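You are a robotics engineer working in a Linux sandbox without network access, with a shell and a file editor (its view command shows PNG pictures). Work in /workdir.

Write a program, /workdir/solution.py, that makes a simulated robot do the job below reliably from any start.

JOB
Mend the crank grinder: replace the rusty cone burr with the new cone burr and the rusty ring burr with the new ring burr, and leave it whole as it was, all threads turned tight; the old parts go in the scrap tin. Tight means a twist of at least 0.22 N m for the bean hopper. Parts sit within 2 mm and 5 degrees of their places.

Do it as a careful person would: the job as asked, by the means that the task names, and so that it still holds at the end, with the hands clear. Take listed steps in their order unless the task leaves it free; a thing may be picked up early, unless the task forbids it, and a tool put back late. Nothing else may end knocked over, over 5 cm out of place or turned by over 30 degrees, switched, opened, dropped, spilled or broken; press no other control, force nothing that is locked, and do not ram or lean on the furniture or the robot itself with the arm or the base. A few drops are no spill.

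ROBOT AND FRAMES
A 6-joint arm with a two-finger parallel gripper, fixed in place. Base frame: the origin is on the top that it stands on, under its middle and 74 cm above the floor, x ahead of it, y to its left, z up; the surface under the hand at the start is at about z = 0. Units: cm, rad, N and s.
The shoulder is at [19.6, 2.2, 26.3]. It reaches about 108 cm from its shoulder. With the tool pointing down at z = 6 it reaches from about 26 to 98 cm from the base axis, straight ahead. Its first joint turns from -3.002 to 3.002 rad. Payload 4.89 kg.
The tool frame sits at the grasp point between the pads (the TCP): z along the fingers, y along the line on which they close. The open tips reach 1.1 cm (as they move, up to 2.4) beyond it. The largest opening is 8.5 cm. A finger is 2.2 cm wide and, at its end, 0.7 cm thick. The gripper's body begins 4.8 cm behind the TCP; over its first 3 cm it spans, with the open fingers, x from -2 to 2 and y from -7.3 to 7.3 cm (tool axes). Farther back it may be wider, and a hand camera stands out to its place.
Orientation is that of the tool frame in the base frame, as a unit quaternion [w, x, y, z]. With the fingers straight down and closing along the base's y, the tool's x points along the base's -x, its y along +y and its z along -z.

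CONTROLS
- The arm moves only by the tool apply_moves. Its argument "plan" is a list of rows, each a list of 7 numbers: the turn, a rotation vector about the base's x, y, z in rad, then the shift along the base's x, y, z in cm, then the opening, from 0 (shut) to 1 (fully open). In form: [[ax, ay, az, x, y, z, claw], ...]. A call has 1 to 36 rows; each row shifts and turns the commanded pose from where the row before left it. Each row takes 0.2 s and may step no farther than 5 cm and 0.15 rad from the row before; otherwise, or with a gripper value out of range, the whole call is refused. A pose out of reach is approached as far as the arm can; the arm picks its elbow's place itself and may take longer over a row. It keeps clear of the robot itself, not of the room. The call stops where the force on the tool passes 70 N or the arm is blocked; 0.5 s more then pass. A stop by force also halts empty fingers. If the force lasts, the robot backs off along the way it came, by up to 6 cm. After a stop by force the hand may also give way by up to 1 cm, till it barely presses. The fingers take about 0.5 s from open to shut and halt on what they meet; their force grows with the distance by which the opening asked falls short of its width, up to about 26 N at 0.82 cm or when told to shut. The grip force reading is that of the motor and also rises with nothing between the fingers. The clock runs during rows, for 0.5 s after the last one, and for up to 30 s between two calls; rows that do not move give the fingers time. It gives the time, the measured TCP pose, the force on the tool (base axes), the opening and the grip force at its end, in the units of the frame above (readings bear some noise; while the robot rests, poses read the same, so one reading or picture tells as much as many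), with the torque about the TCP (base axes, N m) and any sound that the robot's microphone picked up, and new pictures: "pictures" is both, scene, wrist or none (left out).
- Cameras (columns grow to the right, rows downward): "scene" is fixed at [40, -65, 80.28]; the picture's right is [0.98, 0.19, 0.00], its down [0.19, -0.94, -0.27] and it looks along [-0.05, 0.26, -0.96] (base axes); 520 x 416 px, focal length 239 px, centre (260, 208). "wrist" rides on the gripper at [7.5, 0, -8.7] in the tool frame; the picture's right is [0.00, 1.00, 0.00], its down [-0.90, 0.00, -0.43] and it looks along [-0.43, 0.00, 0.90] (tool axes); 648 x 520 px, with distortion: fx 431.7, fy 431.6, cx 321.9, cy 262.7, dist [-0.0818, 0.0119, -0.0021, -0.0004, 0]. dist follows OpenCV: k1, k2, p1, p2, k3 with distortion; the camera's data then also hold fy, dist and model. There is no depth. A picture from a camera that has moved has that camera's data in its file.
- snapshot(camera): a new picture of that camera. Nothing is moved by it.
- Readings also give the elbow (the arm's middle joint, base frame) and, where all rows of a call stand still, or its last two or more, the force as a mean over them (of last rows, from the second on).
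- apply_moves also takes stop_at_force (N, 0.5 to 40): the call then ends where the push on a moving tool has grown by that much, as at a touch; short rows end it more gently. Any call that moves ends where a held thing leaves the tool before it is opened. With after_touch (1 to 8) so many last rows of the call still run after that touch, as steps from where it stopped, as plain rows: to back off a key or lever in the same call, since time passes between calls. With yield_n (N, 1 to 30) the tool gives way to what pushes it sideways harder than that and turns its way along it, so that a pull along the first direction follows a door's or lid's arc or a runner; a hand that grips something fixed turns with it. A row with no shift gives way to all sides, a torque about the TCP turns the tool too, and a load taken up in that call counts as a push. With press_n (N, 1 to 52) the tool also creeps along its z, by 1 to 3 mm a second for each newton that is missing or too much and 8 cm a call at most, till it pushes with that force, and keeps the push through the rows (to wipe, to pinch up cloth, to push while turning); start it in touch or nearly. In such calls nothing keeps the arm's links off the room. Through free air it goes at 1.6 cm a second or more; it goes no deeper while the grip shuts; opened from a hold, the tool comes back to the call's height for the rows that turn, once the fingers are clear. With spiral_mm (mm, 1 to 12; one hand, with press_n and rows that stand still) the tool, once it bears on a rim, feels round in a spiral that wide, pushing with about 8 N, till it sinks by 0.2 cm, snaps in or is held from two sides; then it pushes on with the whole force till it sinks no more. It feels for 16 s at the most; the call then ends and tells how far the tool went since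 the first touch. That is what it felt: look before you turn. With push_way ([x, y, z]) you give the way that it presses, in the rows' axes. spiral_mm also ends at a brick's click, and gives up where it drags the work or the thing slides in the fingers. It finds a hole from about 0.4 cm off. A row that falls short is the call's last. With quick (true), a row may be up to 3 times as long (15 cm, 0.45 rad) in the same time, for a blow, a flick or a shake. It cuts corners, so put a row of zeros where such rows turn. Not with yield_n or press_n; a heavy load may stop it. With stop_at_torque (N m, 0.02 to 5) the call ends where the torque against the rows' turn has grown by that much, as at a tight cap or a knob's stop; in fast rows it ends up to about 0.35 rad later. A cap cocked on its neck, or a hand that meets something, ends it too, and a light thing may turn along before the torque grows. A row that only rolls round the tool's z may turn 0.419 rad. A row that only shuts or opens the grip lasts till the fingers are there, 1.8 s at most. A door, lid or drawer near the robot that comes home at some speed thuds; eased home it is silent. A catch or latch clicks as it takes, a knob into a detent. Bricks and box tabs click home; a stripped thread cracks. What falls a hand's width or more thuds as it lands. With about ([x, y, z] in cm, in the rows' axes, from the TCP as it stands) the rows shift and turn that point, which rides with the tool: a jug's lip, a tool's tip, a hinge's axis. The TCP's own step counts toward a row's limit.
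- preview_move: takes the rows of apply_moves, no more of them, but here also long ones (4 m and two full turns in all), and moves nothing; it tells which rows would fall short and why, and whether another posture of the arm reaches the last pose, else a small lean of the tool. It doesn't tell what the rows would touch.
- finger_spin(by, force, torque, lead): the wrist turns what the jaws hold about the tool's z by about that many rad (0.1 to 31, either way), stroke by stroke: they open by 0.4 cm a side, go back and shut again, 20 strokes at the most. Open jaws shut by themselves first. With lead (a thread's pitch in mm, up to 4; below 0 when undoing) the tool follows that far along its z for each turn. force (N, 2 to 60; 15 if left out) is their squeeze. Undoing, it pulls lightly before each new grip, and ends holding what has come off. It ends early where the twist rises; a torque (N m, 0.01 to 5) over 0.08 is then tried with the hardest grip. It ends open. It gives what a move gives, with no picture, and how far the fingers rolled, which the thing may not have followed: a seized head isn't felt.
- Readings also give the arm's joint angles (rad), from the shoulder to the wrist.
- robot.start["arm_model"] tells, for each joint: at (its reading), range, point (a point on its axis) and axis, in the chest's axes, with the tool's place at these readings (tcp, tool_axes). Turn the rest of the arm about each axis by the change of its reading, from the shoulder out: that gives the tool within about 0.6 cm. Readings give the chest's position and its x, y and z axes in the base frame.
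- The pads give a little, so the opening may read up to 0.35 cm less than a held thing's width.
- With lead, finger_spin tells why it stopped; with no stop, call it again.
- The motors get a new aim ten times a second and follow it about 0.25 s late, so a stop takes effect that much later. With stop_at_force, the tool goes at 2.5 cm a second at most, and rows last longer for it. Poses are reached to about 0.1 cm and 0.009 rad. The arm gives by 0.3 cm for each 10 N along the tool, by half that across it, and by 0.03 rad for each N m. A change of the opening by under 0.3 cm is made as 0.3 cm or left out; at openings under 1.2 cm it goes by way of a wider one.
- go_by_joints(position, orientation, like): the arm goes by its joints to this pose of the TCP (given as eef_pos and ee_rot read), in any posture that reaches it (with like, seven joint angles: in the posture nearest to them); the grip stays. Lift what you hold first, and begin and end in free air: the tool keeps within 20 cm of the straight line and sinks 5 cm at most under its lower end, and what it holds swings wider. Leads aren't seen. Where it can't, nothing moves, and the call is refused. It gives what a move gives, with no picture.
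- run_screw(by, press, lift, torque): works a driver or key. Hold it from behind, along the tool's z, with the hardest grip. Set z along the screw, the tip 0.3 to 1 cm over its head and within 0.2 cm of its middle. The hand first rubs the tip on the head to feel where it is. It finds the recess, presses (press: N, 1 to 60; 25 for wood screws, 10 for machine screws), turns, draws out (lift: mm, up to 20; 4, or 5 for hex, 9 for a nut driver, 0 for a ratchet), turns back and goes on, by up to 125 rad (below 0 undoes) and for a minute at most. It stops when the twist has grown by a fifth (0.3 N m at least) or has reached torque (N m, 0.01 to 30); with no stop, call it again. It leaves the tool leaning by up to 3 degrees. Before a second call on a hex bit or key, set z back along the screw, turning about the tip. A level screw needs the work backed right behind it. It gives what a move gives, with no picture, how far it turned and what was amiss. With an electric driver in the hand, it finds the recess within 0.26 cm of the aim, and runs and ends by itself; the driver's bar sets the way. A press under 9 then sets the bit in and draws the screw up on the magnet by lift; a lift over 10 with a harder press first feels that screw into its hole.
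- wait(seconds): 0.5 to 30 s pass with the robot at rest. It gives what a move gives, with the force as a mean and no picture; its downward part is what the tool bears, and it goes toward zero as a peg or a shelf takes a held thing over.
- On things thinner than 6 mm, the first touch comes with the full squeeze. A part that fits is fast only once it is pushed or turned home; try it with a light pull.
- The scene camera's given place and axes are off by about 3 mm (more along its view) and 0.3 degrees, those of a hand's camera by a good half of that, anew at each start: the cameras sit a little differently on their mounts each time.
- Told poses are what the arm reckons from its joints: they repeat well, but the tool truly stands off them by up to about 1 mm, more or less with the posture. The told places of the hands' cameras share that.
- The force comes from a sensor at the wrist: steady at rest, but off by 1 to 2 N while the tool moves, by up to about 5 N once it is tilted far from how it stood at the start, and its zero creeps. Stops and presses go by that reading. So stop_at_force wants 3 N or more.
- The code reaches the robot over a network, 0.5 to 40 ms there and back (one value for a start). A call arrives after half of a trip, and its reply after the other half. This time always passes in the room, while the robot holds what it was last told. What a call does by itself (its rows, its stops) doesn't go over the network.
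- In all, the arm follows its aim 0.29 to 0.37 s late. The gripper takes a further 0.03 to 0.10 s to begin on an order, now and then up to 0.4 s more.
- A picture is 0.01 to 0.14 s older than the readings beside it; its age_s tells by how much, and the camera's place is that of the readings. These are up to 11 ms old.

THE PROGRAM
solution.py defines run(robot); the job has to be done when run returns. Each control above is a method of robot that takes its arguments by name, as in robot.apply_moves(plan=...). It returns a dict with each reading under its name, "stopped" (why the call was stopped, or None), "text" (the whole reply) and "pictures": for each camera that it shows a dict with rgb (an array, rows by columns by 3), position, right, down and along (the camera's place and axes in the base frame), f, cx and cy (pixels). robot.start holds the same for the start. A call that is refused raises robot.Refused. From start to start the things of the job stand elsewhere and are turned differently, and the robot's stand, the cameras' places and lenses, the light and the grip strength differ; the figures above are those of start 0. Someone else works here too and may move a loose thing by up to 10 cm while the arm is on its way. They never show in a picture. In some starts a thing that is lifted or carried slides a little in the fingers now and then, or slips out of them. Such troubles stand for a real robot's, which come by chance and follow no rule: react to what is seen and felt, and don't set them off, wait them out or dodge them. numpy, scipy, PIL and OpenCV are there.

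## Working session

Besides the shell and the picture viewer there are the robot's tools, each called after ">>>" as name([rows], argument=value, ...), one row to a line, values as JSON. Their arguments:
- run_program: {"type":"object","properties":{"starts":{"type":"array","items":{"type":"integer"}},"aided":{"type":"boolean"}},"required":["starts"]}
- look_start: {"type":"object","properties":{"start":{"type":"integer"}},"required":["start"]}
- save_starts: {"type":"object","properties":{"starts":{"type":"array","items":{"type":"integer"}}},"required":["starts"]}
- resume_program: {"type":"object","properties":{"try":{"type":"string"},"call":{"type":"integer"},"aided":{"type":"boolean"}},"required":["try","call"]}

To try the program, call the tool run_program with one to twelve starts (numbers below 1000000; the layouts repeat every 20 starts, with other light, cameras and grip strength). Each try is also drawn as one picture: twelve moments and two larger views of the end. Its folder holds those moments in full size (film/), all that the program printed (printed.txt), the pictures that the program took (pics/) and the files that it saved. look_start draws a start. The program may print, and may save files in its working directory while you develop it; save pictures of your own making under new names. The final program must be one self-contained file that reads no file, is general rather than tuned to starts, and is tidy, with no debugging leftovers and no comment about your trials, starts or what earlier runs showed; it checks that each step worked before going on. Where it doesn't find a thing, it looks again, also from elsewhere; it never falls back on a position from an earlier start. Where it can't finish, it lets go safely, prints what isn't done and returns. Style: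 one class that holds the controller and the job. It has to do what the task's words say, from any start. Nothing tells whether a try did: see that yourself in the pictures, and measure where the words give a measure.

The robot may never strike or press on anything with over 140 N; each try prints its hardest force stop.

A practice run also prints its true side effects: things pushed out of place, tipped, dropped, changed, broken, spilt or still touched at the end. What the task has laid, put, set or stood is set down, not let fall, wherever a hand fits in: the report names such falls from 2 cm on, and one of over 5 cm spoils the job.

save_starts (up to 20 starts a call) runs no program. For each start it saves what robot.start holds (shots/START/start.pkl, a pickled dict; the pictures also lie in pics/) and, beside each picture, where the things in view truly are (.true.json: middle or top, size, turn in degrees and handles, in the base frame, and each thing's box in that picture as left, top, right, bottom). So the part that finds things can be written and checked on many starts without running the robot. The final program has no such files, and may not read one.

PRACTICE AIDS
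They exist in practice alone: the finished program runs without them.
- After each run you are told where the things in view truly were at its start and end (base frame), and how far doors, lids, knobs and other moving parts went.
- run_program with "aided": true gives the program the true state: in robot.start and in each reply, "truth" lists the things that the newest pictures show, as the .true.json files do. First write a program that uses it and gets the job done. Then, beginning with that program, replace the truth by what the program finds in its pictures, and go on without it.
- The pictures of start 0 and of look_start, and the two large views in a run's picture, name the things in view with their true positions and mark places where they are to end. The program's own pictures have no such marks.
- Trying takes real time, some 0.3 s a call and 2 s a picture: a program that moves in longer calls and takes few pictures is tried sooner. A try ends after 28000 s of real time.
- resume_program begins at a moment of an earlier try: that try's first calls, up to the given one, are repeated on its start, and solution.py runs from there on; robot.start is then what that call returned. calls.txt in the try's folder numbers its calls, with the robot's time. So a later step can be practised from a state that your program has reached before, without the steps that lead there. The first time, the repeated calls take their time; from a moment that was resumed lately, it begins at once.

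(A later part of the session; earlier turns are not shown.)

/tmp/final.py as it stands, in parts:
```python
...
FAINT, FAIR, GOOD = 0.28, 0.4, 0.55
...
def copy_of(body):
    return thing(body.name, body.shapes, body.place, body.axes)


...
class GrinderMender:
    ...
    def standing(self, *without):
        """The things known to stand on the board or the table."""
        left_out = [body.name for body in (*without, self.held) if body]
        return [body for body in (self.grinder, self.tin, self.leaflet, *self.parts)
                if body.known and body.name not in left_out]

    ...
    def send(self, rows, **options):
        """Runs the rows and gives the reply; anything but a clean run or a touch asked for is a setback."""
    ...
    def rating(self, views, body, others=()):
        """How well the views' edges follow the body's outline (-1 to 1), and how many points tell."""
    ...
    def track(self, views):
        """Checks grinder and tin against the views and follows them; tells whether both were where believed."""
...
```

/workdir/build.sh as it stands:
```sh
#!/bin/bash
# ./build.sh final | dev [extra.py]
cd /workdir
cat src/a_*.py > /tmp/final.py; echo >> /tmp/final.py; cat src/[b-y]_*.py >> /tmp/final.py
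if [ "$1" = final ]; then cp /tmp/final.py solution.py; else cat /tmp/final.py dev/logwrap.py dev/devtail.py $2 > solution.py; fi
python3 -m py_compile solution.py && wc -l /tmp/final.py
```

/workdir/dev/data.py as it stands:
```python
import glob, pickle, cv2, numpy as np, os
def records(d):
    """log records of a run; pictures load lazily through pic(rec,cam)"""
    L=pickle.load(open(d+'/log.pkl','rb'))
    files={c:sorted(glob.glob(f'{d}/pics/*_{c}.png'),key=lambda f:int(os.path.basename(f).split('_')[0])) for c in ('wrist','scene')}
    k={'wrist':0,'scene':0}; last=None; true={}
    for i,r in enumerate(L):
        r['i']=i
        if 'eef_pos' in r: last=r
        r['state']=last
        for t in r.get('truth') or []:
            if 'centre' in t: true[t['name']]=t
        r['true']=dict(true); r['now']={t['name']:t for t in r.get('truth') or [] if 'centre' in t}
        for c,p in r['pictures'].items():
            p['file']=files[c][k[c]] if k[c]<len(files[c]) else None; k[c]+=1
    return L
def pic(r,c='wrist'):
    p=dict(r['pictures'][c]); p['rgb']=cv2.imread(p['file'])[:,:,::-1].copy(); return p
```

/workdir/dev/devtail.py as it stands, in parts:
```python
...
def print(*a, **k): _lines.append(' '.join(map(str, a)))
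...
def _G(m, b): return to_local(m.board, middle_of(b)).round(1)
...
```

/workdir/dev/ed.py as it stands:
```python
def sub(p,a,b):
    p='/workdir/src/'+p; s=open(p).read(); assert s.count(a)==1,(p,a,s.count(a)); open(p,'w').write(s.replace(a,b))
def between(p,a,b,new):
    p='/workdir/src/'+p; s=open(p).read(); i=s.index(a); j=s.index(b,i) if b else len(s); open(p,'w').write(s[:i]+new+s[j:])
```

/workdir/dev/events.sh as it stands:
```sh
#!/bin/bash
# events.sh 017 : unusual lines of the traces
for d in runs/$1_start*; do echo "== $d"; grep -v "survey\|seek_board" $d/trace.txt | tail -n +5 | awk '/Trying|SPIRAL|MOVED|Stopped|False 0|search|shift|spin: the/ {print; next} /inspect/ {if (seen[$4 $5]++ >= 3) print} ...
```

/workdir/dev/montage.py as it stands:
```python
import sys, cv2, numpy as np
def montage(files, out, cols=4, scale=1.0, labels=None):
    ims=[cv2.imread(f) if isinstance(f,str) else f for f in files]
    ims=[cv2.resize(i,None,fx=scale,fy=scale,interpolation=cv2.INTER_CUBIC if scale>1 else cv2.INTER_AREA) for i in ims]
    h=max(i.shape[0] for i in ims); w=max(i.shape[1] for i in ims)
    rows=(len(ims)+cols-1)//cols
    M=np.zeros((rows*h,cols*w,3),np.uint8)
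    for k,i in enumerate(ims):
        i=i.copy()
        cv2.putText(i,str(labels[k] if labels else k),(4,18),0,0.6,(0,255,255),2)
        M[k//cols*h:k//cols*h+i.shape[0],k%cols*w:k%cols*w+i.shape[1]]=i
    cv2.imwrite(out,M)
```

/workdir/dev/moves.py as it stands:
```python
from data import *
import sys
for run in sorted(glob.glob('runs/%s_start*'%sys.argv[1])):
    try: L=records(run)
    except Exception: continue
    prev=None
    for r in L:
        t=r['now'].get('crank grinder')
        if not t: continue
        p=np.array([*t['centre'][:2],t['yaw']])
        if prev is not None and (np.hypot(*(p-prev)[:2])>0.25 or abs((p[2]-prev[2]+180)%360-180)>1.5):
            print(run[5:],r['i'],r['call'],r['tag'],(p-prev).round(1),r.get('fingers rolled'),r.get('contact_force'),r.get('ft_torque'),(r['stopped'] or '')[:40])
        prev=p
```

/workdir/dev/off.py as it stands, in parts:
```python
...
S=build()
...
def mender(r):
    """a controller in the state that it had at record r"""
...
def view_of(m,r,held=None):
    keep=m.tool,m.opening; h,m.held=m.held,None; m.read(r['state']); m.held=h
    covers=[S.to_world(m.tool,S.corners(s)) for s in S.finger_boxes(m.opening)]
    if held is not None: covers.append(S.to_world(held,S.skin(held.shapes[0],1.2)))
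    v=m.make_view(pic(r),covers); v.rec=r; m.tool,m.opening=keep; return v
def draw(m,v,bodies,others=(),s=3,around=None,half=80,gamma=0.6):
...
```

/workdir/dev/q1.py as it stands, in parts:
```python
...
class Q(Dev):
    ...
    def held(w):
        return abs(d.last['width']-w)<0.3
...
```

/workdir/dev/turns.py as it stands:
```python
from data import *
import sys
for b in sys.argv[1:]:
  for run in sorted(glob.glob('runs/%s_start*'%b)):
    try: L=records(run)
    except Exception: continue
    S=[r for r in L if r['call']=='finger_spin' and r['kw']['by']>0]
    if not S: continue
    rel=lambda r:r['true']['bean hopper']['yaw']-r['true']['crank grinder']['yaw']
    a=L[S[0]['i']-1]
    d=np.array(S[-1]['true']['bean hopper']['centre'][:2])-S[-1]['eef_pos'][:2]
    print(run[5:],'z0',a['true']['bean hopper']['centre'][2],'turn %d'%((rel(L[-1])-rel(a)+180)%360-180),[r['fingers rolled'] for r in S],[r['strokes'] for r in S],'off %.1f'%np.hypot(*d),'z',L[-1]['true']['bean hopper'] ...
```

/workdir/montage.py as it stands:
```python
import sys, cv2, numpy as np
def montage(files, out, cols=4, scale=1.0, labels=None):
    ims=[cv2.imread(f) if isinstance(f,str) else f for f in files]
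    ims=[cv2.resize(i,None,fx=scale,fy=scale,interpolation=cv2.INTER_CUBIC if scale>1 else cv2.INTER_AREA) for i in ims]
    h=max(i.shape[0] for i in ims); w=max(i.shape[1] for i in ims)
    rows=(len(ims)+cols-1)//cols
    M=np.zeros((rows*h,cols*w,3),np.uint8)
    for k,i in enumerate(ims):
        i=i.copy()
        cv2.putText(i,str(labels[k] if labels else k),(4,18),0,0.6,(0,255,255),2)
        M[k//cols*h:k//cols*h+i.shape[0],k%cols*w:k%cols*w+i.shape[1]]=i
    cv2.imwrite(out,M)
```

>>> run_program(starts=[8,14,20,21,23,25,26,27,29,32], aided=true)

```text
start 8: the program ran to its end; ended at 525 s after 256 calls; force stops 0; side effects: none; picture: runs/032_start8/film.png
truly, at the start (base frame, cm): new cone burr middle [28.6, -42.0, 2.8], turned 161.0 degrees; new ring burr middle [12.6, -37.3, 2.6], turned 157.0 degrees; bean hopper middle [19.5, -56.0, 17.8], turned -90.0 degrees; rusty cone burr middle [19.5, -56.0, 15.3], turned -90.0 degrees; rusty ring burr middle [19.5, -56.0, 15.1], turned -90.0 degrees; scrap tin top [16.5, -73.5, 1.5], turned -90.0 degrees
truly, at the end (base frame, cm): new cone burr middle [19.4, -55.8, 15.3], turned 151.0 degrees; new ring burr middle [19.4, -55.8, 15.1], turned 90.0 degrees; bean hopper middle [19.4, -55.9, 17.7], turned -36.0 degrees; rusty cone burr middle [20.5, -74.6, 3.2], turned -53.0 degrees; rusty ring burr middle [14.5, -73.5, 3.0], turned -105.0 degrees; scrap tin top [16.5, -73.5, 1.5], turned -90.0 degrees; grinder crank middle [25.0, -63.1, 8.1], turned to 0.0 degrees (shut 0.0, open 360.0); scrap tin middle [16.5, -73.5, 2.2], turned -90.0 degrees; crank grinder middle [20.9, -55.9, 8.3], turned -92.0 degrees; grinder repair board middle [20.5, -56.0, 0.6], turned -90.0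 degrees; grinder leaflet middle [48.8, -88.0, 13.3], turned -92.0 degrees
truly, parts that move: grinder crank turns from 0 (shut) to 360 (open) degrees: 0 at the start, 0 to 0 on the way, 0 at the end
The grinder is mended. OK 0.0/3 0.0/2 0.1/56 real 524 cpu 28 | setbacks 0

start 14: the program ran to its end; ended at 537 s after 256 calls; force stops 0; side effects: none; picture: runs/032_start14/film.png
truly, at the start (base frame, cm): new cone burr middle [32.8, 41.6, 2.8], turned -90.0 degrees; new ring burr middle [32.6, 49.1, 2.6], turned 27.0 degrees; bean hopper middle [20.5, 56.0, 17.8], turned 90.0 degrees; rusty cone burr middle [20.5, 56.0, 15.3], turned 90.0 degrees; rusty ring burr middle [20.5, 56.0, 15.1], turned 90.0 degrees; scrap tin top [23.5, 73.5, 1.5], turned 90.0 degrees
truly, at the end (base frame, cm): bean hopper middle [20.6, 55.9, 17.7], turned 170.0 degrees; rusty cone burr middle [19.5, 74.5, 3.2], turned 82.0 degrees; rusty ring burr middle [25.5, 73.5, 3.0], turned 94.0 degrees; scrap tin top [23.5, 73.5, 1.5], turned 90.0 degrees; grinder crank middle [14.8, 63.1, 8.1], turned to 0.0 degrees (shut 0.0, open 360.0); scrap tin middle [23.5, 73.5, 2.2], turned 90.0 degrees; crank grinder middle [19.1, 56.0, 8.3], turned 90.0 degrees; grinder repair board middle [19.5, 56.0, 0.6], turned 90.0 degrees; grinder leaflet middle [-8.4, 89.0, 13.3], turned 90.0 degrees
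truly, parts that move: grinder crank turns from 0 (shut) to 360 (open) degrees: 0 at the start, 0 to 0 on the way, 0 at the end
The grinder is mended. OK 0.0/-1 0.1/-2 0.1/80 real 517 cpu 26 | setbacks 0

start 20: the program ran to its end; ended at 565 s after 282 calls; force stops 0; side effects: none; picture: runs/032_start20/film.png
truly, at the start (base frame, cm): new cone burr middle [46.0, -25.3, 2.8], turned 102.0 degrees; new ring burr middle [38.3, -0.6, 2.6], turned -154.0 degrees; bean hopper middle [53.4, -18.7, 17.8], turned -45.0 degrees; rusty cone burr middle [53.4, -18.7, 15.3], turned -45.0 degrees; rusty ring burr middle [53.4, -18.7, 15.1], turned -45.0 degrees; scrap tin top [63.6, -33.2, 1.5], turned -45.0 degrees; crank grinder middle [54.4, -17.7, 8.3], turned -45.0 degrees; grinder crank middle [62.5, -19.7, 8.1], turned to 0.0 degrees (shut 0.0, open 360.0); grinder repair board middle [54.1, -18.0, 0.6], turned -45.0 degrees
truly, at the end (base frame, cm): bean hopper middle [53.2, -18.8, 17.8], turned 12.0 degrees; rusty cone burr middle [67.2, -31.1, 3.2], turned -8.0 degrees; rusty ring burr middle [62.2, -34.7, 3.0], turned -53.0 degrees; scrap tin top [63.6, -33.3, 1.5], turned -45.0 degrees; grinder crank middle [62.3, -19.8, 8.1], turned to 0.0 degrees (shut 0.0, open 360.0); scrap tin middle [63.6, -33.3, 2.2], turned -45.0 degrees; crank grinder middle [54.3, -17.7, 8.3], turned -46.0 degrees; grinder repair board middle [54.1, -18.0, 0.6], turned -45.0 degrees; grinder leaflet middle [98.9, -22.6, 13.3], turned -44.0 degrees
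truly, parts that move: grinder crank turns from 0 (shut) to 360 (open) degrees: 0 at the start, 0 to 0 on the way, 0 at the end
The grinder is mended. OK 0.0/-2 0.0/-2 0.1/58 real 570 cpu 30 | setbacks 0

start 21: the program ran to its end; ended at 555 s after 258 calls; force stops 0; side effects: none; picture: runs/032_start21/film.png
truly, at the start (base frame, cm): new cone burr middle [71.6, -17.4, 2.8], turned 154.0 degrees; new ring burr middle [85.4, -29.4, 1.6], turned -4.0 degrees; bean hopper middle [59.0, -24.5, 17.8], turned -180.0 degrees; rusty ring burr middle [59.0, -24.5, 15.1], turned -180.0 degrees; scrap tin top [41.5, -21.5, 1.5], turned -180.0 degrees
truly, at the end (base frame, cm): bean hopper middle [59.0, -24.4, 17.7], turned -132.0 degrees; rusty cone burr middle [40.4, -25.6, 3.2], turned 128.0 degrees; rusty ring burr middle [41.4, -19.6, 3.0], turned 158.0 degrees; scrap tin top [41.5, -21.5, 1.5], turned 180.0 degrees; grinder crank middle [51.8, -30.1, 8.1], turned to -0.0 degrees (shut 0.0, open 360.0); scrap tin middle [41.5, -21.5, 2.2], turned 180.0 degrees; crank grinder middle [58.9, -25.9, 8.3], turned 180.0 degrees; grinder repair board middle [59.0, -25.5, 0.6], turned 180.0 degrees; grinder leaflet middle [26.1, -53.8, 13.3], turned -180.0 degrees
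truly, parts that move: grinder crank turns from 0 (shut) to 360 (open) degrees: 0 at the start, 0 to 0 on the way, -0 at the end
The grinder is mended. OK 0.0/-3 0.1/1 0.1/48 real 563 cpu 28 | setbacks 0

start 23: the program ran to its end; ended at 535 s after 258 calls; force stops 0; side effects: none; picture: runs/032_start23/film.png
truly, at the start (base frame, cm): new cone burr middle [35.5, -33.7, 2.8], turned 176.0 degrees; new ring burr middle [18.7, -39.7, 2.6], turned -26.0 degrees; bean hopper middle [29.5, -56.0, 17.8], turned -90.0 degrees; rusty cone burr middle [29.5, -56.0, 15.3], turned -90.0 degrees; rusty ring burr middle [29.5, -56.0, 15.1], turned -90.0 degrees; scrap tin top [26.5, -73.5, 1.5], turned -90.0 degrees
truly, at the end (base frame, cm): new cone burr middle [29.4, -56.0, 15.3], turned 152.0 degrees; new ring burr middle [29.4, -55.9, 15.1], turned -88.0 degrees; bean hopper middle [29.4, -55.9, 17.7], turned -72.0 degrees; rusty cone burr middle [30.5, -74.6, 3.2], turned -68.0 degrees; rusty ring burr middle [24.5, -73.5, 3.0], turned -98.0 degrees; scrap tin top [26.5, -73.5, 1.5], turned -90.0 degrees; grinder crank middle [35.2, -63.1, 8.1], turned to 0.0 degrees (shut 0.0, open 360.0); scrap tin middle [26.5, -73.5, 2.2], turned -90.0 degrees; crank grinder middle [30.9, -56.0, 8.3], turned -90.0 degrees; grinder repair board middle [30.5, -56.0, 0.6], turned -90.0 degrees; grinder leaflet middle [58.4, -91.7, 13.3], turned -89.0 degrees
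truly, parts that move: grinder crank turns from 0 (shut) to 360 (open) degrees: 0 at the start, 0 to 0 on the way, 0 at the end
The grinder is mended. OK 0.0/2 0.1/2 0.1/18 real 539 cpu 27 | setbacks 0

start 25: the program ran to its end; ended at 542 s after 256 calls; force stops 0; side effects: none; picture: runs/032_start25/film.png
truly, at the start (base frame, cm): new cone burr middle [19.5, -29.6, 2.8], turned -136.0 degrees; new ring burr middle [17.4, -38.6, 2.6], turned 102.0 degrees; bean hopper middle [29.5, -51.0, 17.8], turned -90.0 degrees; rusty cone burr middle [29.5, -51.0, 15.3], turned -90.0 degrees; rusty ring burr middle [29.5, -51.0, 15.1], turned -90.0 degrees; scrap tin top [26.5, -68.5, 1.5], turned -90.0 degrees; crank grinder middle [31.0, -51.0, 8.3], turned -90.0 degrees
truly, at the end (base frame, cm): bean hopper middle [29.4, -50.9, 17.8], turned -16.0 degrees; rusty cone burr middle [30.5, -69.5, 3.2], turned -68.0 degrees; rusty ring burr middle [24.6, -68.5, 3.0], turned -90.0 degrees; scrap tin top [26.5, -68.5, 1.5], turned -90.0 degrees; grinder crank middle [35.2, -58.1, 8.1], turned to 0.0 degrees (shut 0.0, open 360.0); scrap tin middle [26.5, -68.5, 2.2], turned -90.0 degrees; crank grinder middle [30.9, -51.0, 8.3], turned -90.0 degrees; grinder repair board middle [30.5, -51.0, 0.6], turned -90.0 degrees; grinder leaflet middle [59.0, -83.6, 13.3], turned -90.0 degrees
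truly, parts that move: grinder crank turns from 0 (shut) to 360 (open) degrees: 0 at the start, 0 to 0 on the way, 0 at the end
The grinder is mended. OK 0.1/2 0.1/2 0.1/74 real 539 cpu 28 | setbacks 0

start 26: the program ran to its end; ended at 568 s after 257 calls; force stops 0; side effects: none; picture: runs/032_start26/film.png
truly, at the start (base frame, cm): new cone burr middle [42.9, -48.2, 2.8], turned 64.0 degrees; new ring burr middle [36.2, -44.7, 2.6], turned 70.0 degrees; bean hopper middle [29.5, -56.0, 17.8], turned -90.0 degrees; rusty cone burr middle [29.5, -56.0, 15.3], turned -90.0 degrees; rusty ring burr middle [29.5, -56.0, 15.1], turned -90.0 degrees; scrap tin top [26.5, -73.5, 1.5], turned -90.0 degrees; crank grinder middle [31.0, -56.0, 8.3], turned -90.0 degrees
truly, at the end (base frame, cm): new cone burr middle [29.4, -55.9, 15.3], turned -30.0 degrees; new ring burr middle [29.4, -55.9, 15.1], turned -90.0 degrees; bean hopper middle [29.4, -55.9, 17.8], turned -45.0 degrees; rusty cone burr middle [30.5, -74.6, 3.2], turned -68.0 degrees; rusty ring burr middle [24.5, -73.6, 3.0], turned -98.0 degrees; scrap tin top [26.5, -73.5, 1.5], turned -90.0 degrees; grinder crank middle [35.1, -63.1, 8.1], turned to 0.0 degrees (shut 0.0, open 360.0); scrap tin middle [26.5, -73.5, 2.2], turned -90.0 degrees; crank grinder middle [30.9, -55.9, 8.3], turned -91.0 degrees; grinder repair board middle [30.5, -56.0, 0.6], turned -90.0 degrees; grinder leaflet middle [58.5, -86.2, 13.3], turned -89.0 degrees
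truly, parts that move: grinder crank turns from 0 (shut) to 360 (open) degrees: 0 at the start, 0 to 0 on the way, 0 at the end
The grinder is mended. OK 0.0/1 0.0/1 0.0/46 real 582 cpu 28 | setbacks 0

start 27: the program ran to its end; ended at 509 s after 256 calls; force stops 0; side effects: none; picture: runs/032_start27/film.png
truly, at the start (base frame, cm): new cone burr middle [49.0, -65.8, 2.8], turned 95.0 degrees; new ring burr middle [34.0, -53.1, 2.6], turned 49.0 degrees; bean hopper middle [24.4, -59.0, 17.8], turned 135.0 degrees; rusty cone burr middle [24.4, -59.0, 15.3], turned 135.0 degrees; rusty ring burr middle [24.4, -59.0, 15.1], turned 135.0 degrees; scrap tin top [14.1, -44.5, 1.5], turned 135.0 degrees; grinder crank middle [15.3, -58.1, 8.1], turned to 0.0 degrees (shut 0.0, open 360.0); crank grinder middle [23.3, -60.1, 8.3], turned 135.0 degrees; scrap tin middle [14.1, -44.5, 2.2], turned 135.0 degrees
truly, at the end (base frame, cm): new cone burr middle [24.4, -58.9, 15.3], turned 73.0 degrees; new ring burr middle [24.4, -58.9, 15.1], turned 134.0 degrees; bean hopper middle [24.4, -58.9, 17.8], turned 27.0 degrees; rusty cone burr middle [10.6, -46.6, 3.2], turned 83.0 degrees; rusty ring burr middle [15.5, -43.1, 3.0], turned 105.0 degrees; scrap tin top [14.1, -44.6, 1.5], turned 135.0 degrees; grinder crank middle [15.3, -58.1, 8.1], turned to -0.0 degrees (shut 0.0, open 360.0); scrap tin middle [14.1, -44.6, 2.2], turned 135.0 degrees; crank grinder middle [23.4, -60.0, 8.3], turned 135.0 degrees; grinder repair board middle [23.7, -59.8, 0.6], turned 135.0 degrees; grinder leaflet middle [-18.4, -58.2, 13.3], turned 136.0 degrees
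truly, parts that move: grinder crank turns from 0 (shut) to 360 (open) degrees: 0 at the start, 0 to 0 on the way, -0 at the end
The grinder is mended. OK 0.1/-2 0.1/-1 0.1/252 real 512 cpu 28 | setbacks 0

start 29: the program ran to its end; ended at 631 s after 308 calls; force stops 0; side effects: none; picture: runs/032_start29/film.png
truly, at the start (base frame, cm): new cone burr middle [28.9, -47.2, 2.8], turned -97.0 degrees; new ring burr middle [35.7, -33.7, 2.6], turned -143.0 degrees; bean hopper middle [29.5, -56.0, 17.8], turned -90.0 degrees; rusty cone burr middle [29.5, -56.0, 15.3], turned -90.0 degrees; rusty ring burr middle [29.5, -56.0, 15.1], turned -90.0 degrees; scrap tin top [26.5, -73.5, 1.5], turned -90.0 degrees
truly, at the end (base frame, cm): new cone burr middle [29.3, -55.9, 15.3], turned -148.0 degrees; new ring burr middle [29.3, -55.8, 15.1], turned 91.0 degrees; bean hopper middle [29.3, -55.9, 17.7], turned -68.0 degrees; rusty cone burr middle [30.4, -72.5, 3.2], turned -68.0 degrees; rusty ring burr middle [24.5, -73.6, 3.0], turned -90.0 degrees; scrap tin top [26.5, -73.5, 1.5], turned -90.0 degrees; grinder crank middle [35.0, -63.1, 8.1], turned to 0.0 degrees (shut 0.0, open 360.0); crank grinder middle [30.8, -55.9, 8.3], turned -91.0 degrees; scrap tin middle [26.5, -73.5, 2.2], turned -90.0 degrees; grinder repair board middle [30.5, -56.0, 0.6], turned -90.0 degrees; grinder leaflet middle [59.0, -89.4, 13.3], turned -91.0 degrees
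truly, parts that move: grinder crank turns from 0 (shut) to 360 (open) degrees: 0 at the start, 0 to 0 on the way, 0 at the end
The grinder is mended. OK 0.0/3 0.1/2 0.1/23 real 628 cpu 38 | setbacks 2

start 32: the program ran to its end; ended at 658 s after 331 calls; force stops 0; side effects: none; picture: runs/032_start32/film.png
truly, at the start (base frame, cm): new cone burr middle [21.4, -45.9, 2.8], turned -129.0 degrees; new ring burr middle [32.5, -36.3, 2.6], turned -36.0 degrees; bean hopper middle [19.5, -56.0, 17.8], turned -90.0 degrees; rusty cone burr middle [19.5, -56.0, 15.3], turned -90.0 degrees; rusty ring burr middle [19.5, -56.0, 15.1], turned -90.0 degrees; scrap tin top [16.5, -73.5, 1.5], turned -90.0 degrees
truly, at the end (base frame, cm): new cone burr middle [19.4, -55.9, 15.3], turned 151.0 degrees; new ring burr middle [19.4, -55.9, 15.1], turned 87.0 degrees; bean hopper middle [19.4, -55.9, 17.7], turned -6.0 degrees; rusty cone burr middle [20.6, -74.5, 3.2], turned -128.0 degrees; rusty ring burr middle [14.6, -73.5, 3.0], turned -98.0 degrees; scrap tin top [16.5, -73.5, 1.5], turned -90.0 degrees; grinder crank middle [25.1, -63.1, 8.1], turned to -0.0 degrees (shut 0.0, open 360.0); scrap tin middle [16.5, -73.5, 2.2], turned -90.0 degrees; crank grinder middle [20.9, -55.9, 8.3], turned -91.0 degrees; grinder repair board middle [20.5, -56.0, 0.6], turned -90.0 degrees; grinder leaflet middle [48.5, -89.0, 13.3], turned -90.0 degrees
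truly, parts that move: grinder crank turns from 0 (shut) to 360 (open) degrees: 0 at the start, 0 to 0 on the way, -0 at the end
The grinder is mended. OK 0.0/2 0.0/-2 0.1/85 real 651 cpu 35 | setbacks 4
```

```bash
cd /workdir && grep -h "turn:bean" runs/032_*/trace.txt | cut -c1-140; ./py dev/turns.py 032; ./py dev/moves.py 032; dev/events.sh 032 170 | grep -v "spin: the twist at the wrist rose\|1 tilts reach 34\|inspect:bean hopper True"; grep "new ring" runs/032_start20/trace.txt | cut -c1-170
```

```text
  [237 t513 c0.0] turn:bean hopper -0.17 True row 5:  roll -0.482 z 13.75 Tz 0.37 err [0.02 0.13 0.05] tilt 0/0 yaw 170.0
  [263 t541 c0.0] turn:bean hopper -0.17 True row 4:  roll -0.642 z 13.79 Tz -0.21 err [-0.06 -0.01  0.09] tilt 0/0 yaw 12.0
  [239 t532 c0.0] turn:bean hopper -0.17 True row 9:  roll -0.383 z 13.73 Tz 0.32 err [0.04 0.01 0.03] tilt 0/0 yaw -132.0
  [239 t512 c0.0] turn:bean hopper -0.17 True row 5:  roll -0.609 z 13.79 Tz 0.07 err [ 0.04 -0.16  0.09] tilt 0/0 yaw -72.0
  [237 t518 c0.0] turn:bean hopper -0.17 True row 20: roll -0.524 z 13.76 Tz 0.05 err [ 0.06 -0.   -0.04] tilt 0/0 yaw -16.0
  [238 t544 c0.0] turn:bean hopper -0.17 True row 20: roll -0.268 z 13.77 Tz 0.04 err [ 0.13 -0.03 -0.03] tilt 0/0 yaw -45.0
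  [237 t486 c0.0] turn:bean hopper -0.17 True row 11: roll -0.413 z 13.80 Tz 0.07 err [-0.04 -0.11 -0.  ] tilt 0/0 yaw 27.0
  [289 t607 c0.0] turn:bean hopper -0.17 True row 7:  roll -0.606 z 13.77 Tz -0.45 err [-0.05  0.1   0.07] tilt 0/0 yaw -68.0
  [312 t633 c0.0] turn:bean hopper -0.17 True row 14: roll -0.218 z 13.74 Tz -0.4 err [ 0.02 -0.06  0.04] tilt 0/0 yaw -6.0
  [237 t502 c0.0] turn:bean hopper -0.17 True row 7:  roll -0.513 z 13.75 Tz 0.15 err [-0.09  0.01  0.05] tilt 0/0 yaw -36.0
032_start14 z0 18.7 turn -10 [18.047] [8] off 0.0 z 17.7
032_start20 z0 18.7 turn -9 [18.064] [8] off 0.1 z 17.8
032_start21 z0 18.7 turn -12 [17.628, 1.379] [7, 3] off 0.0 z 17.7
032_start23 z0 18.7 turn -12 [17.628, 1.431] [7, 3] off 0.1 z 17.7
032_start25 z0 18.7 turn -1 [18.309] [8] off 0.1 z 17.8
032_start26 z0 18.7 turn 0 [17.628, 1.606] [7, 3] off 0.1 z 17.8
032_start27 z0 18.7 turn -2 [18.099] [8] off 0.0 z 17.8
032_start29 z0 18.7 turn -17 [17.628, 1.396] [7, 3] off 0.1 z 17.7
032_start32 z0 18.7 turn -11 [18.64] [8] off 0.0 z 17.7
032_start8 z0 18.7 turn -12 [18.256] [8] off 0.1 z 17.7
== runs/032_start14
== runs/032_start20
== runs/032_start21
== runs/032_start23
== runs/032_start25
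== runs/032_start26
== runs/032_start27
== runs/032_start29
Trying again to take the hopper off: the bean hopper has shifted in the fingers.
  [136 t298 c0.2] search:new cone 1 tilts reach 3: 0.54 at G[-8.8 -0.6  2.7] err [-0.03  0.13 -0.1 ] tilt 0/0 yaw -97.0
  [136 t298 c1.6] search:new cone 19 tilts reach 3: 0.54 at G[-8.8 -0.6  2.7] err [-0.03  0.13 -0.1 ] tilt 0/0 yaw -97.0
  [141 t308 c0.0] shift:grinder err [ 0.06 -1.51 -0.05] tilt 0/0 yaw -90.0
  [141 t308 c0.9] track: MOVED grinder True err [ 0.06 -1.51 -0.05] tilt 0/0 yaw -90.0 tin True err [-0.06  0.1  -0.07] tilt 0/0 yaw -90.0
Trying again to fit the new cone burr: something has been moved.
  [151 t322 c0.0] shift:grinder err [-0.01 -0.14 -0.05] tilt 0/0 yaw -90.0
  [151 t322 c2.3] track: MOVED grinder True err [-0.01 -0.14 -0.05] tilt 0/0 yaw -90.0 tin True err [-0.06  0.1  -0.07] tilt 0/0 yaw -90.0
  [151 t322 c0.2] search:new cone 1 tilts reach 3: 0.54 at G[-8.8 -0.6  2.9] err [-0.04  0.13  0.06] tilt 0/0 yaw -97.0
  [151 t322 c2.0] search:new cone 19 tilts reach 3: 0.54 at G[-8.8 -0.6  2.9] err [-0.04  0.13  0.06] tilt 0/0 yaw -97.0
  [208 t403 c0.8] inspect:new cone True 0.70 G[ 0.  -0.  15.4] z 13.68 err [-0.    0.13  0.08] tilt 0/0 yaw -148.0 | grinder err [ 0.    0.14 -0.05] tilt 0/0 yaw -90.0 of
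== runs/032_start32
Trying again to take the hopper off: the bean hopper has shifted in the fingers.
Trying again to fit the new cone burr: something has been moved.
  [150 t313 c0.2] search:new cone 1 tilts reach 3: 0.11 at G[-11.    5.3   2.8] err [-6.46  0.98  0.01] tilt 0/0 yaw -145.0
  [150 t313 c2.1] search:new cone 19 tilts reach 3: 0.32 at G[-10.2   3.4   2.2] err [-8.33  0.17 -0.56] tilt 94/0 yaw -145.0
  [150 t313 c2.6] inspect:new cone False 0.00 G[-10.1   1.9   2.8] z 1.11 err [-9.79  0.08  0.01] tilt 0/0 yaw -145.0
  [160 t332 c0.9] search:new cone 1 tilts reach 13: 0.67 at G[-9.9 11.7  2.8] err [-0.02 -0.08  0.01] tilt 0/0 yaw -145.0
Trying again to fit the new cone burr: the new cone burr has shifted in the fingers.
  [227 t427 c0.8] inspect:new cone True 0.76 G[-0.1 -0.  15.4] z 13.68 err [-0.03 -0.07  0.08] tilt 0/0 yaw 152.0 | grinder err [-0.03 -0.09 -0.05] tilt 0/0 yaw -90.0 off
Trying again to screw the hopper on tight: the bean hopper has shifted in the fingers.
== runs/032_start8
  [19 t35 c5.4] search:new ring 1 tilts reach 34: 0.71 at G[-23.5   2.2   2.6] err [-0.02 -0.05 -0.01] tilt 0/0 yaw -154.0
  [19 t35 c15.2] survey: mount [0.14 0.08 0.27] [ 0.08 -0.01 -0.13] | grinder err [ 0.   -0.08 -0.05] tilt 0/0 yaw -45.0 | scrap tin err [-0.03 -0.12 -0.04] tilt 0/0 yaw 
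  [164 t331 c0.3] inspect:new ring True 0.70 G[-23.5   2.2   2.6] z 1.08 err [-0.03 -0.04 -0.02] tilt 0/0 yaw -154.0
  [173 t342 c0.3] pick_up:new ring w 4.29 grip [0.02 0.   3.73] skew 0.3 lean 0 roll 0.3
  [177 t347 c0.0] measure_grip:new ring 0.74 grip [-0.02 -0.08  3.7 ] skew 0.3 err [-0.11 -0.13  0.02] tilt 1/0 yaw 176.0
  [180 t353 c0.0] lower:new ring above -0.75 z 14.15 err [-0.11 -0.08 -0.05] tilt 0/1 yaw 176.0
  [181 t360 c0.0] turn:new ring 3.31 True row 32: roll -0.656 z 14.03 Tz 0.0 err [ 0.04 -0.04 -0.07] tilt 0/0 yaw -110.0
  [182 t361 c0.0] turn:new ring -0.05 False row - roll -0.612 z 14.02 Tz -0.01 err [ 0.04 -0.04 -0.08] tilt 0/0 yaw -113.0
  [193 t373 c0.9] inspect:new ring True 0.79 G[-0.1 -0.1 15.7] z 14.19 err [-0.06 -0.   -0.01] tilt 0/0 yaw -113.0 | grinder err [-0.08 -0.07 -0.05] tilt 0/0 yaw -45.0 of
  [202 t386 c0.3] pick_up:new ring w 4.29 grip [-0.02 -0.    3.67] skew 0.1 lean 0 roll 0.7
  [205 t387 c0.0] measure_grip:new ring 0.75 grip [-0.1  -0.05  3.69] skew 0.5 err [-0.07 -0.06 -0.07] tilt 1/0 yaw -113.0
  [208 t393 c0.0] lower:new ring above -0.78 z 14.12 err [-0.05 -0.05 -0.08] tilt 0/0 yaw -113.0
  [209 t399 c0.0] turn:new ring 3.31 True row 30: roll -0.555 z 13.87 Tz 0.0 err [ 0.06 -0.03 -0.13] tilt 0/0 yaw -45.0
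  [210 t400 c0.0] turn:new ring -0.05 False row - roll -0.519 z 13.90 Tz 0.16 err [ 0.08 -0.12 -0.1 ] tilt 0/0 yaw -47.0
  [221 t413 c0.9] inspect:new ring True 0.79 G[-0.1 -0.  15.1] z 13.60 err [-0.06 -0.08 -0.  ] tilt 0/0 yaw -47.0 | grinder err [-0.08 -0.05 -0.05] tilt 0/0 yaw -45.0 off
```

```bash
cd /workdir && ./py - <<'E'
from off import *
for run in sorted(glob.glob('runs/032_start*')):
    L=records(run); k=[r['i'] for r in L if r['tag'].startswith('turn:bean')][0]
    rel=lambda r:r['true']['bean hopper']['yaw']-r['true']['crank grinder']['yaw']
    print(run[-2:],[rel(L[i]) for i in (k-2,k-1,k,k+1,-1)],end='; ')
L=records('runs/032_start29'); r=L[141]; m=mender(r); v=view_of(m,r); o=m.standing(m.grinder)
print(m.rating([v],m.grinder,o)); g0=S.copy_of(m.grinder); m.track([v]); print(m.rating([v],m.grinder,o))
montage([draw(m,v,[g0,m.grinder],o,s=1)],'view/a.png',1)
E
```

```text
14 [80.0, 80.0, 80.0, 80.0, 80.0]; 20 [59.0, 59.0, 58.0, 58.0, 58.0]; 21 [-312.0, -312.0, -312.0, -312.0, -312.0]; 23 [18.0, 18.0, 18.0, 18.0, 18.0]; 25 [78.0, 78.0, 74.0, 74.0, 74.0]; 26 [50.0, 50.0, 46.0, 46.0, 46.0]; 27 [-106.0, -107.0, -108.0, -108.0, -108.0]; 29 [23.0, 23.0, 23.0, 23.0, 23.0]; 32 [88.0, 88.0, 85.0, 85.0, 85.0]; t8 [55.0, 55.0, 56.0, 56.0, 56.0]; (np.float64(0.26337896667828253), 42)
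(np.float64(0.5781879376221358), 39)
```

View /workdir/view/a.png

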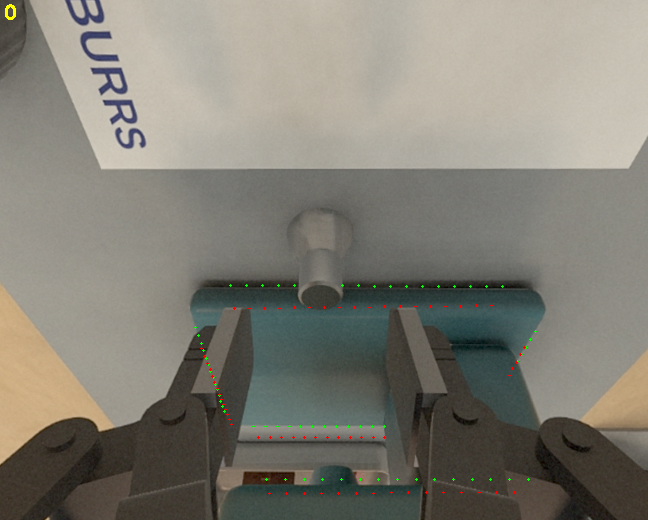

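```bash
cd /workdir && ./py - <<'E'
from ed import *
between('d_finding.py','''        for body, spread in ((self.grinder, (0.3''','''            trials = [copy_of(body)]''','''        for body, spread, enough in ((self.grinder, (0.3, 0.3, 1e-3, 1e-4, 1e-4, 0.04), 65),
                                     (self.tin, (0.3, 0.3, 0.1, 0.02, 0.02, 0.04), 30)):
            others = self.standing(body)
            rating, count = self.rating(views, body, others)
            if body.known and (count < enough or rating > (GOOD if count > 80 else FAINT)):
                continue
''')
E
cat > dev/drops.py <<'E'


def _prepare(m):
    """forces drops at random moments of carrying, to exercise the recovery"""
    seed = int(abs(m.robot.start['pictures']['wrist']['rgb'].astype(int).sum())) % 100000
    rng = np.random.default_rng(seed); send = m.send; left = {p.name: int(rng.random() < 0.6) for p in m.parts}
    def faulty(rows, **options):
        rows = np.array(rows)
        if m.held and left[m.held.name] and not options and np.abs(rows[:, 3:]).sum() > 2 and rng.random() < 0.45:
            left[m.held.name] -= 1
            k = int(rng.integers(0, len(rows) + 1)); part = m.held
            if k: send(rows[:k])
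            print('  DROP', part.name, 'at G', _G(m, part))
            m.robot.apply_moves(plan=[[0, 0, 0, 0, 0, 0, min((m.opening + 1) / 8.5, 1)]] * 2 + [[0] * 7] * 4)
            return send(np.zeros((1, 6)))
        return send(rows, **options)
    m.send = faulty
E
./build.sh dev dev/drops.py
```

```text
1216 /tmp/final.py
```

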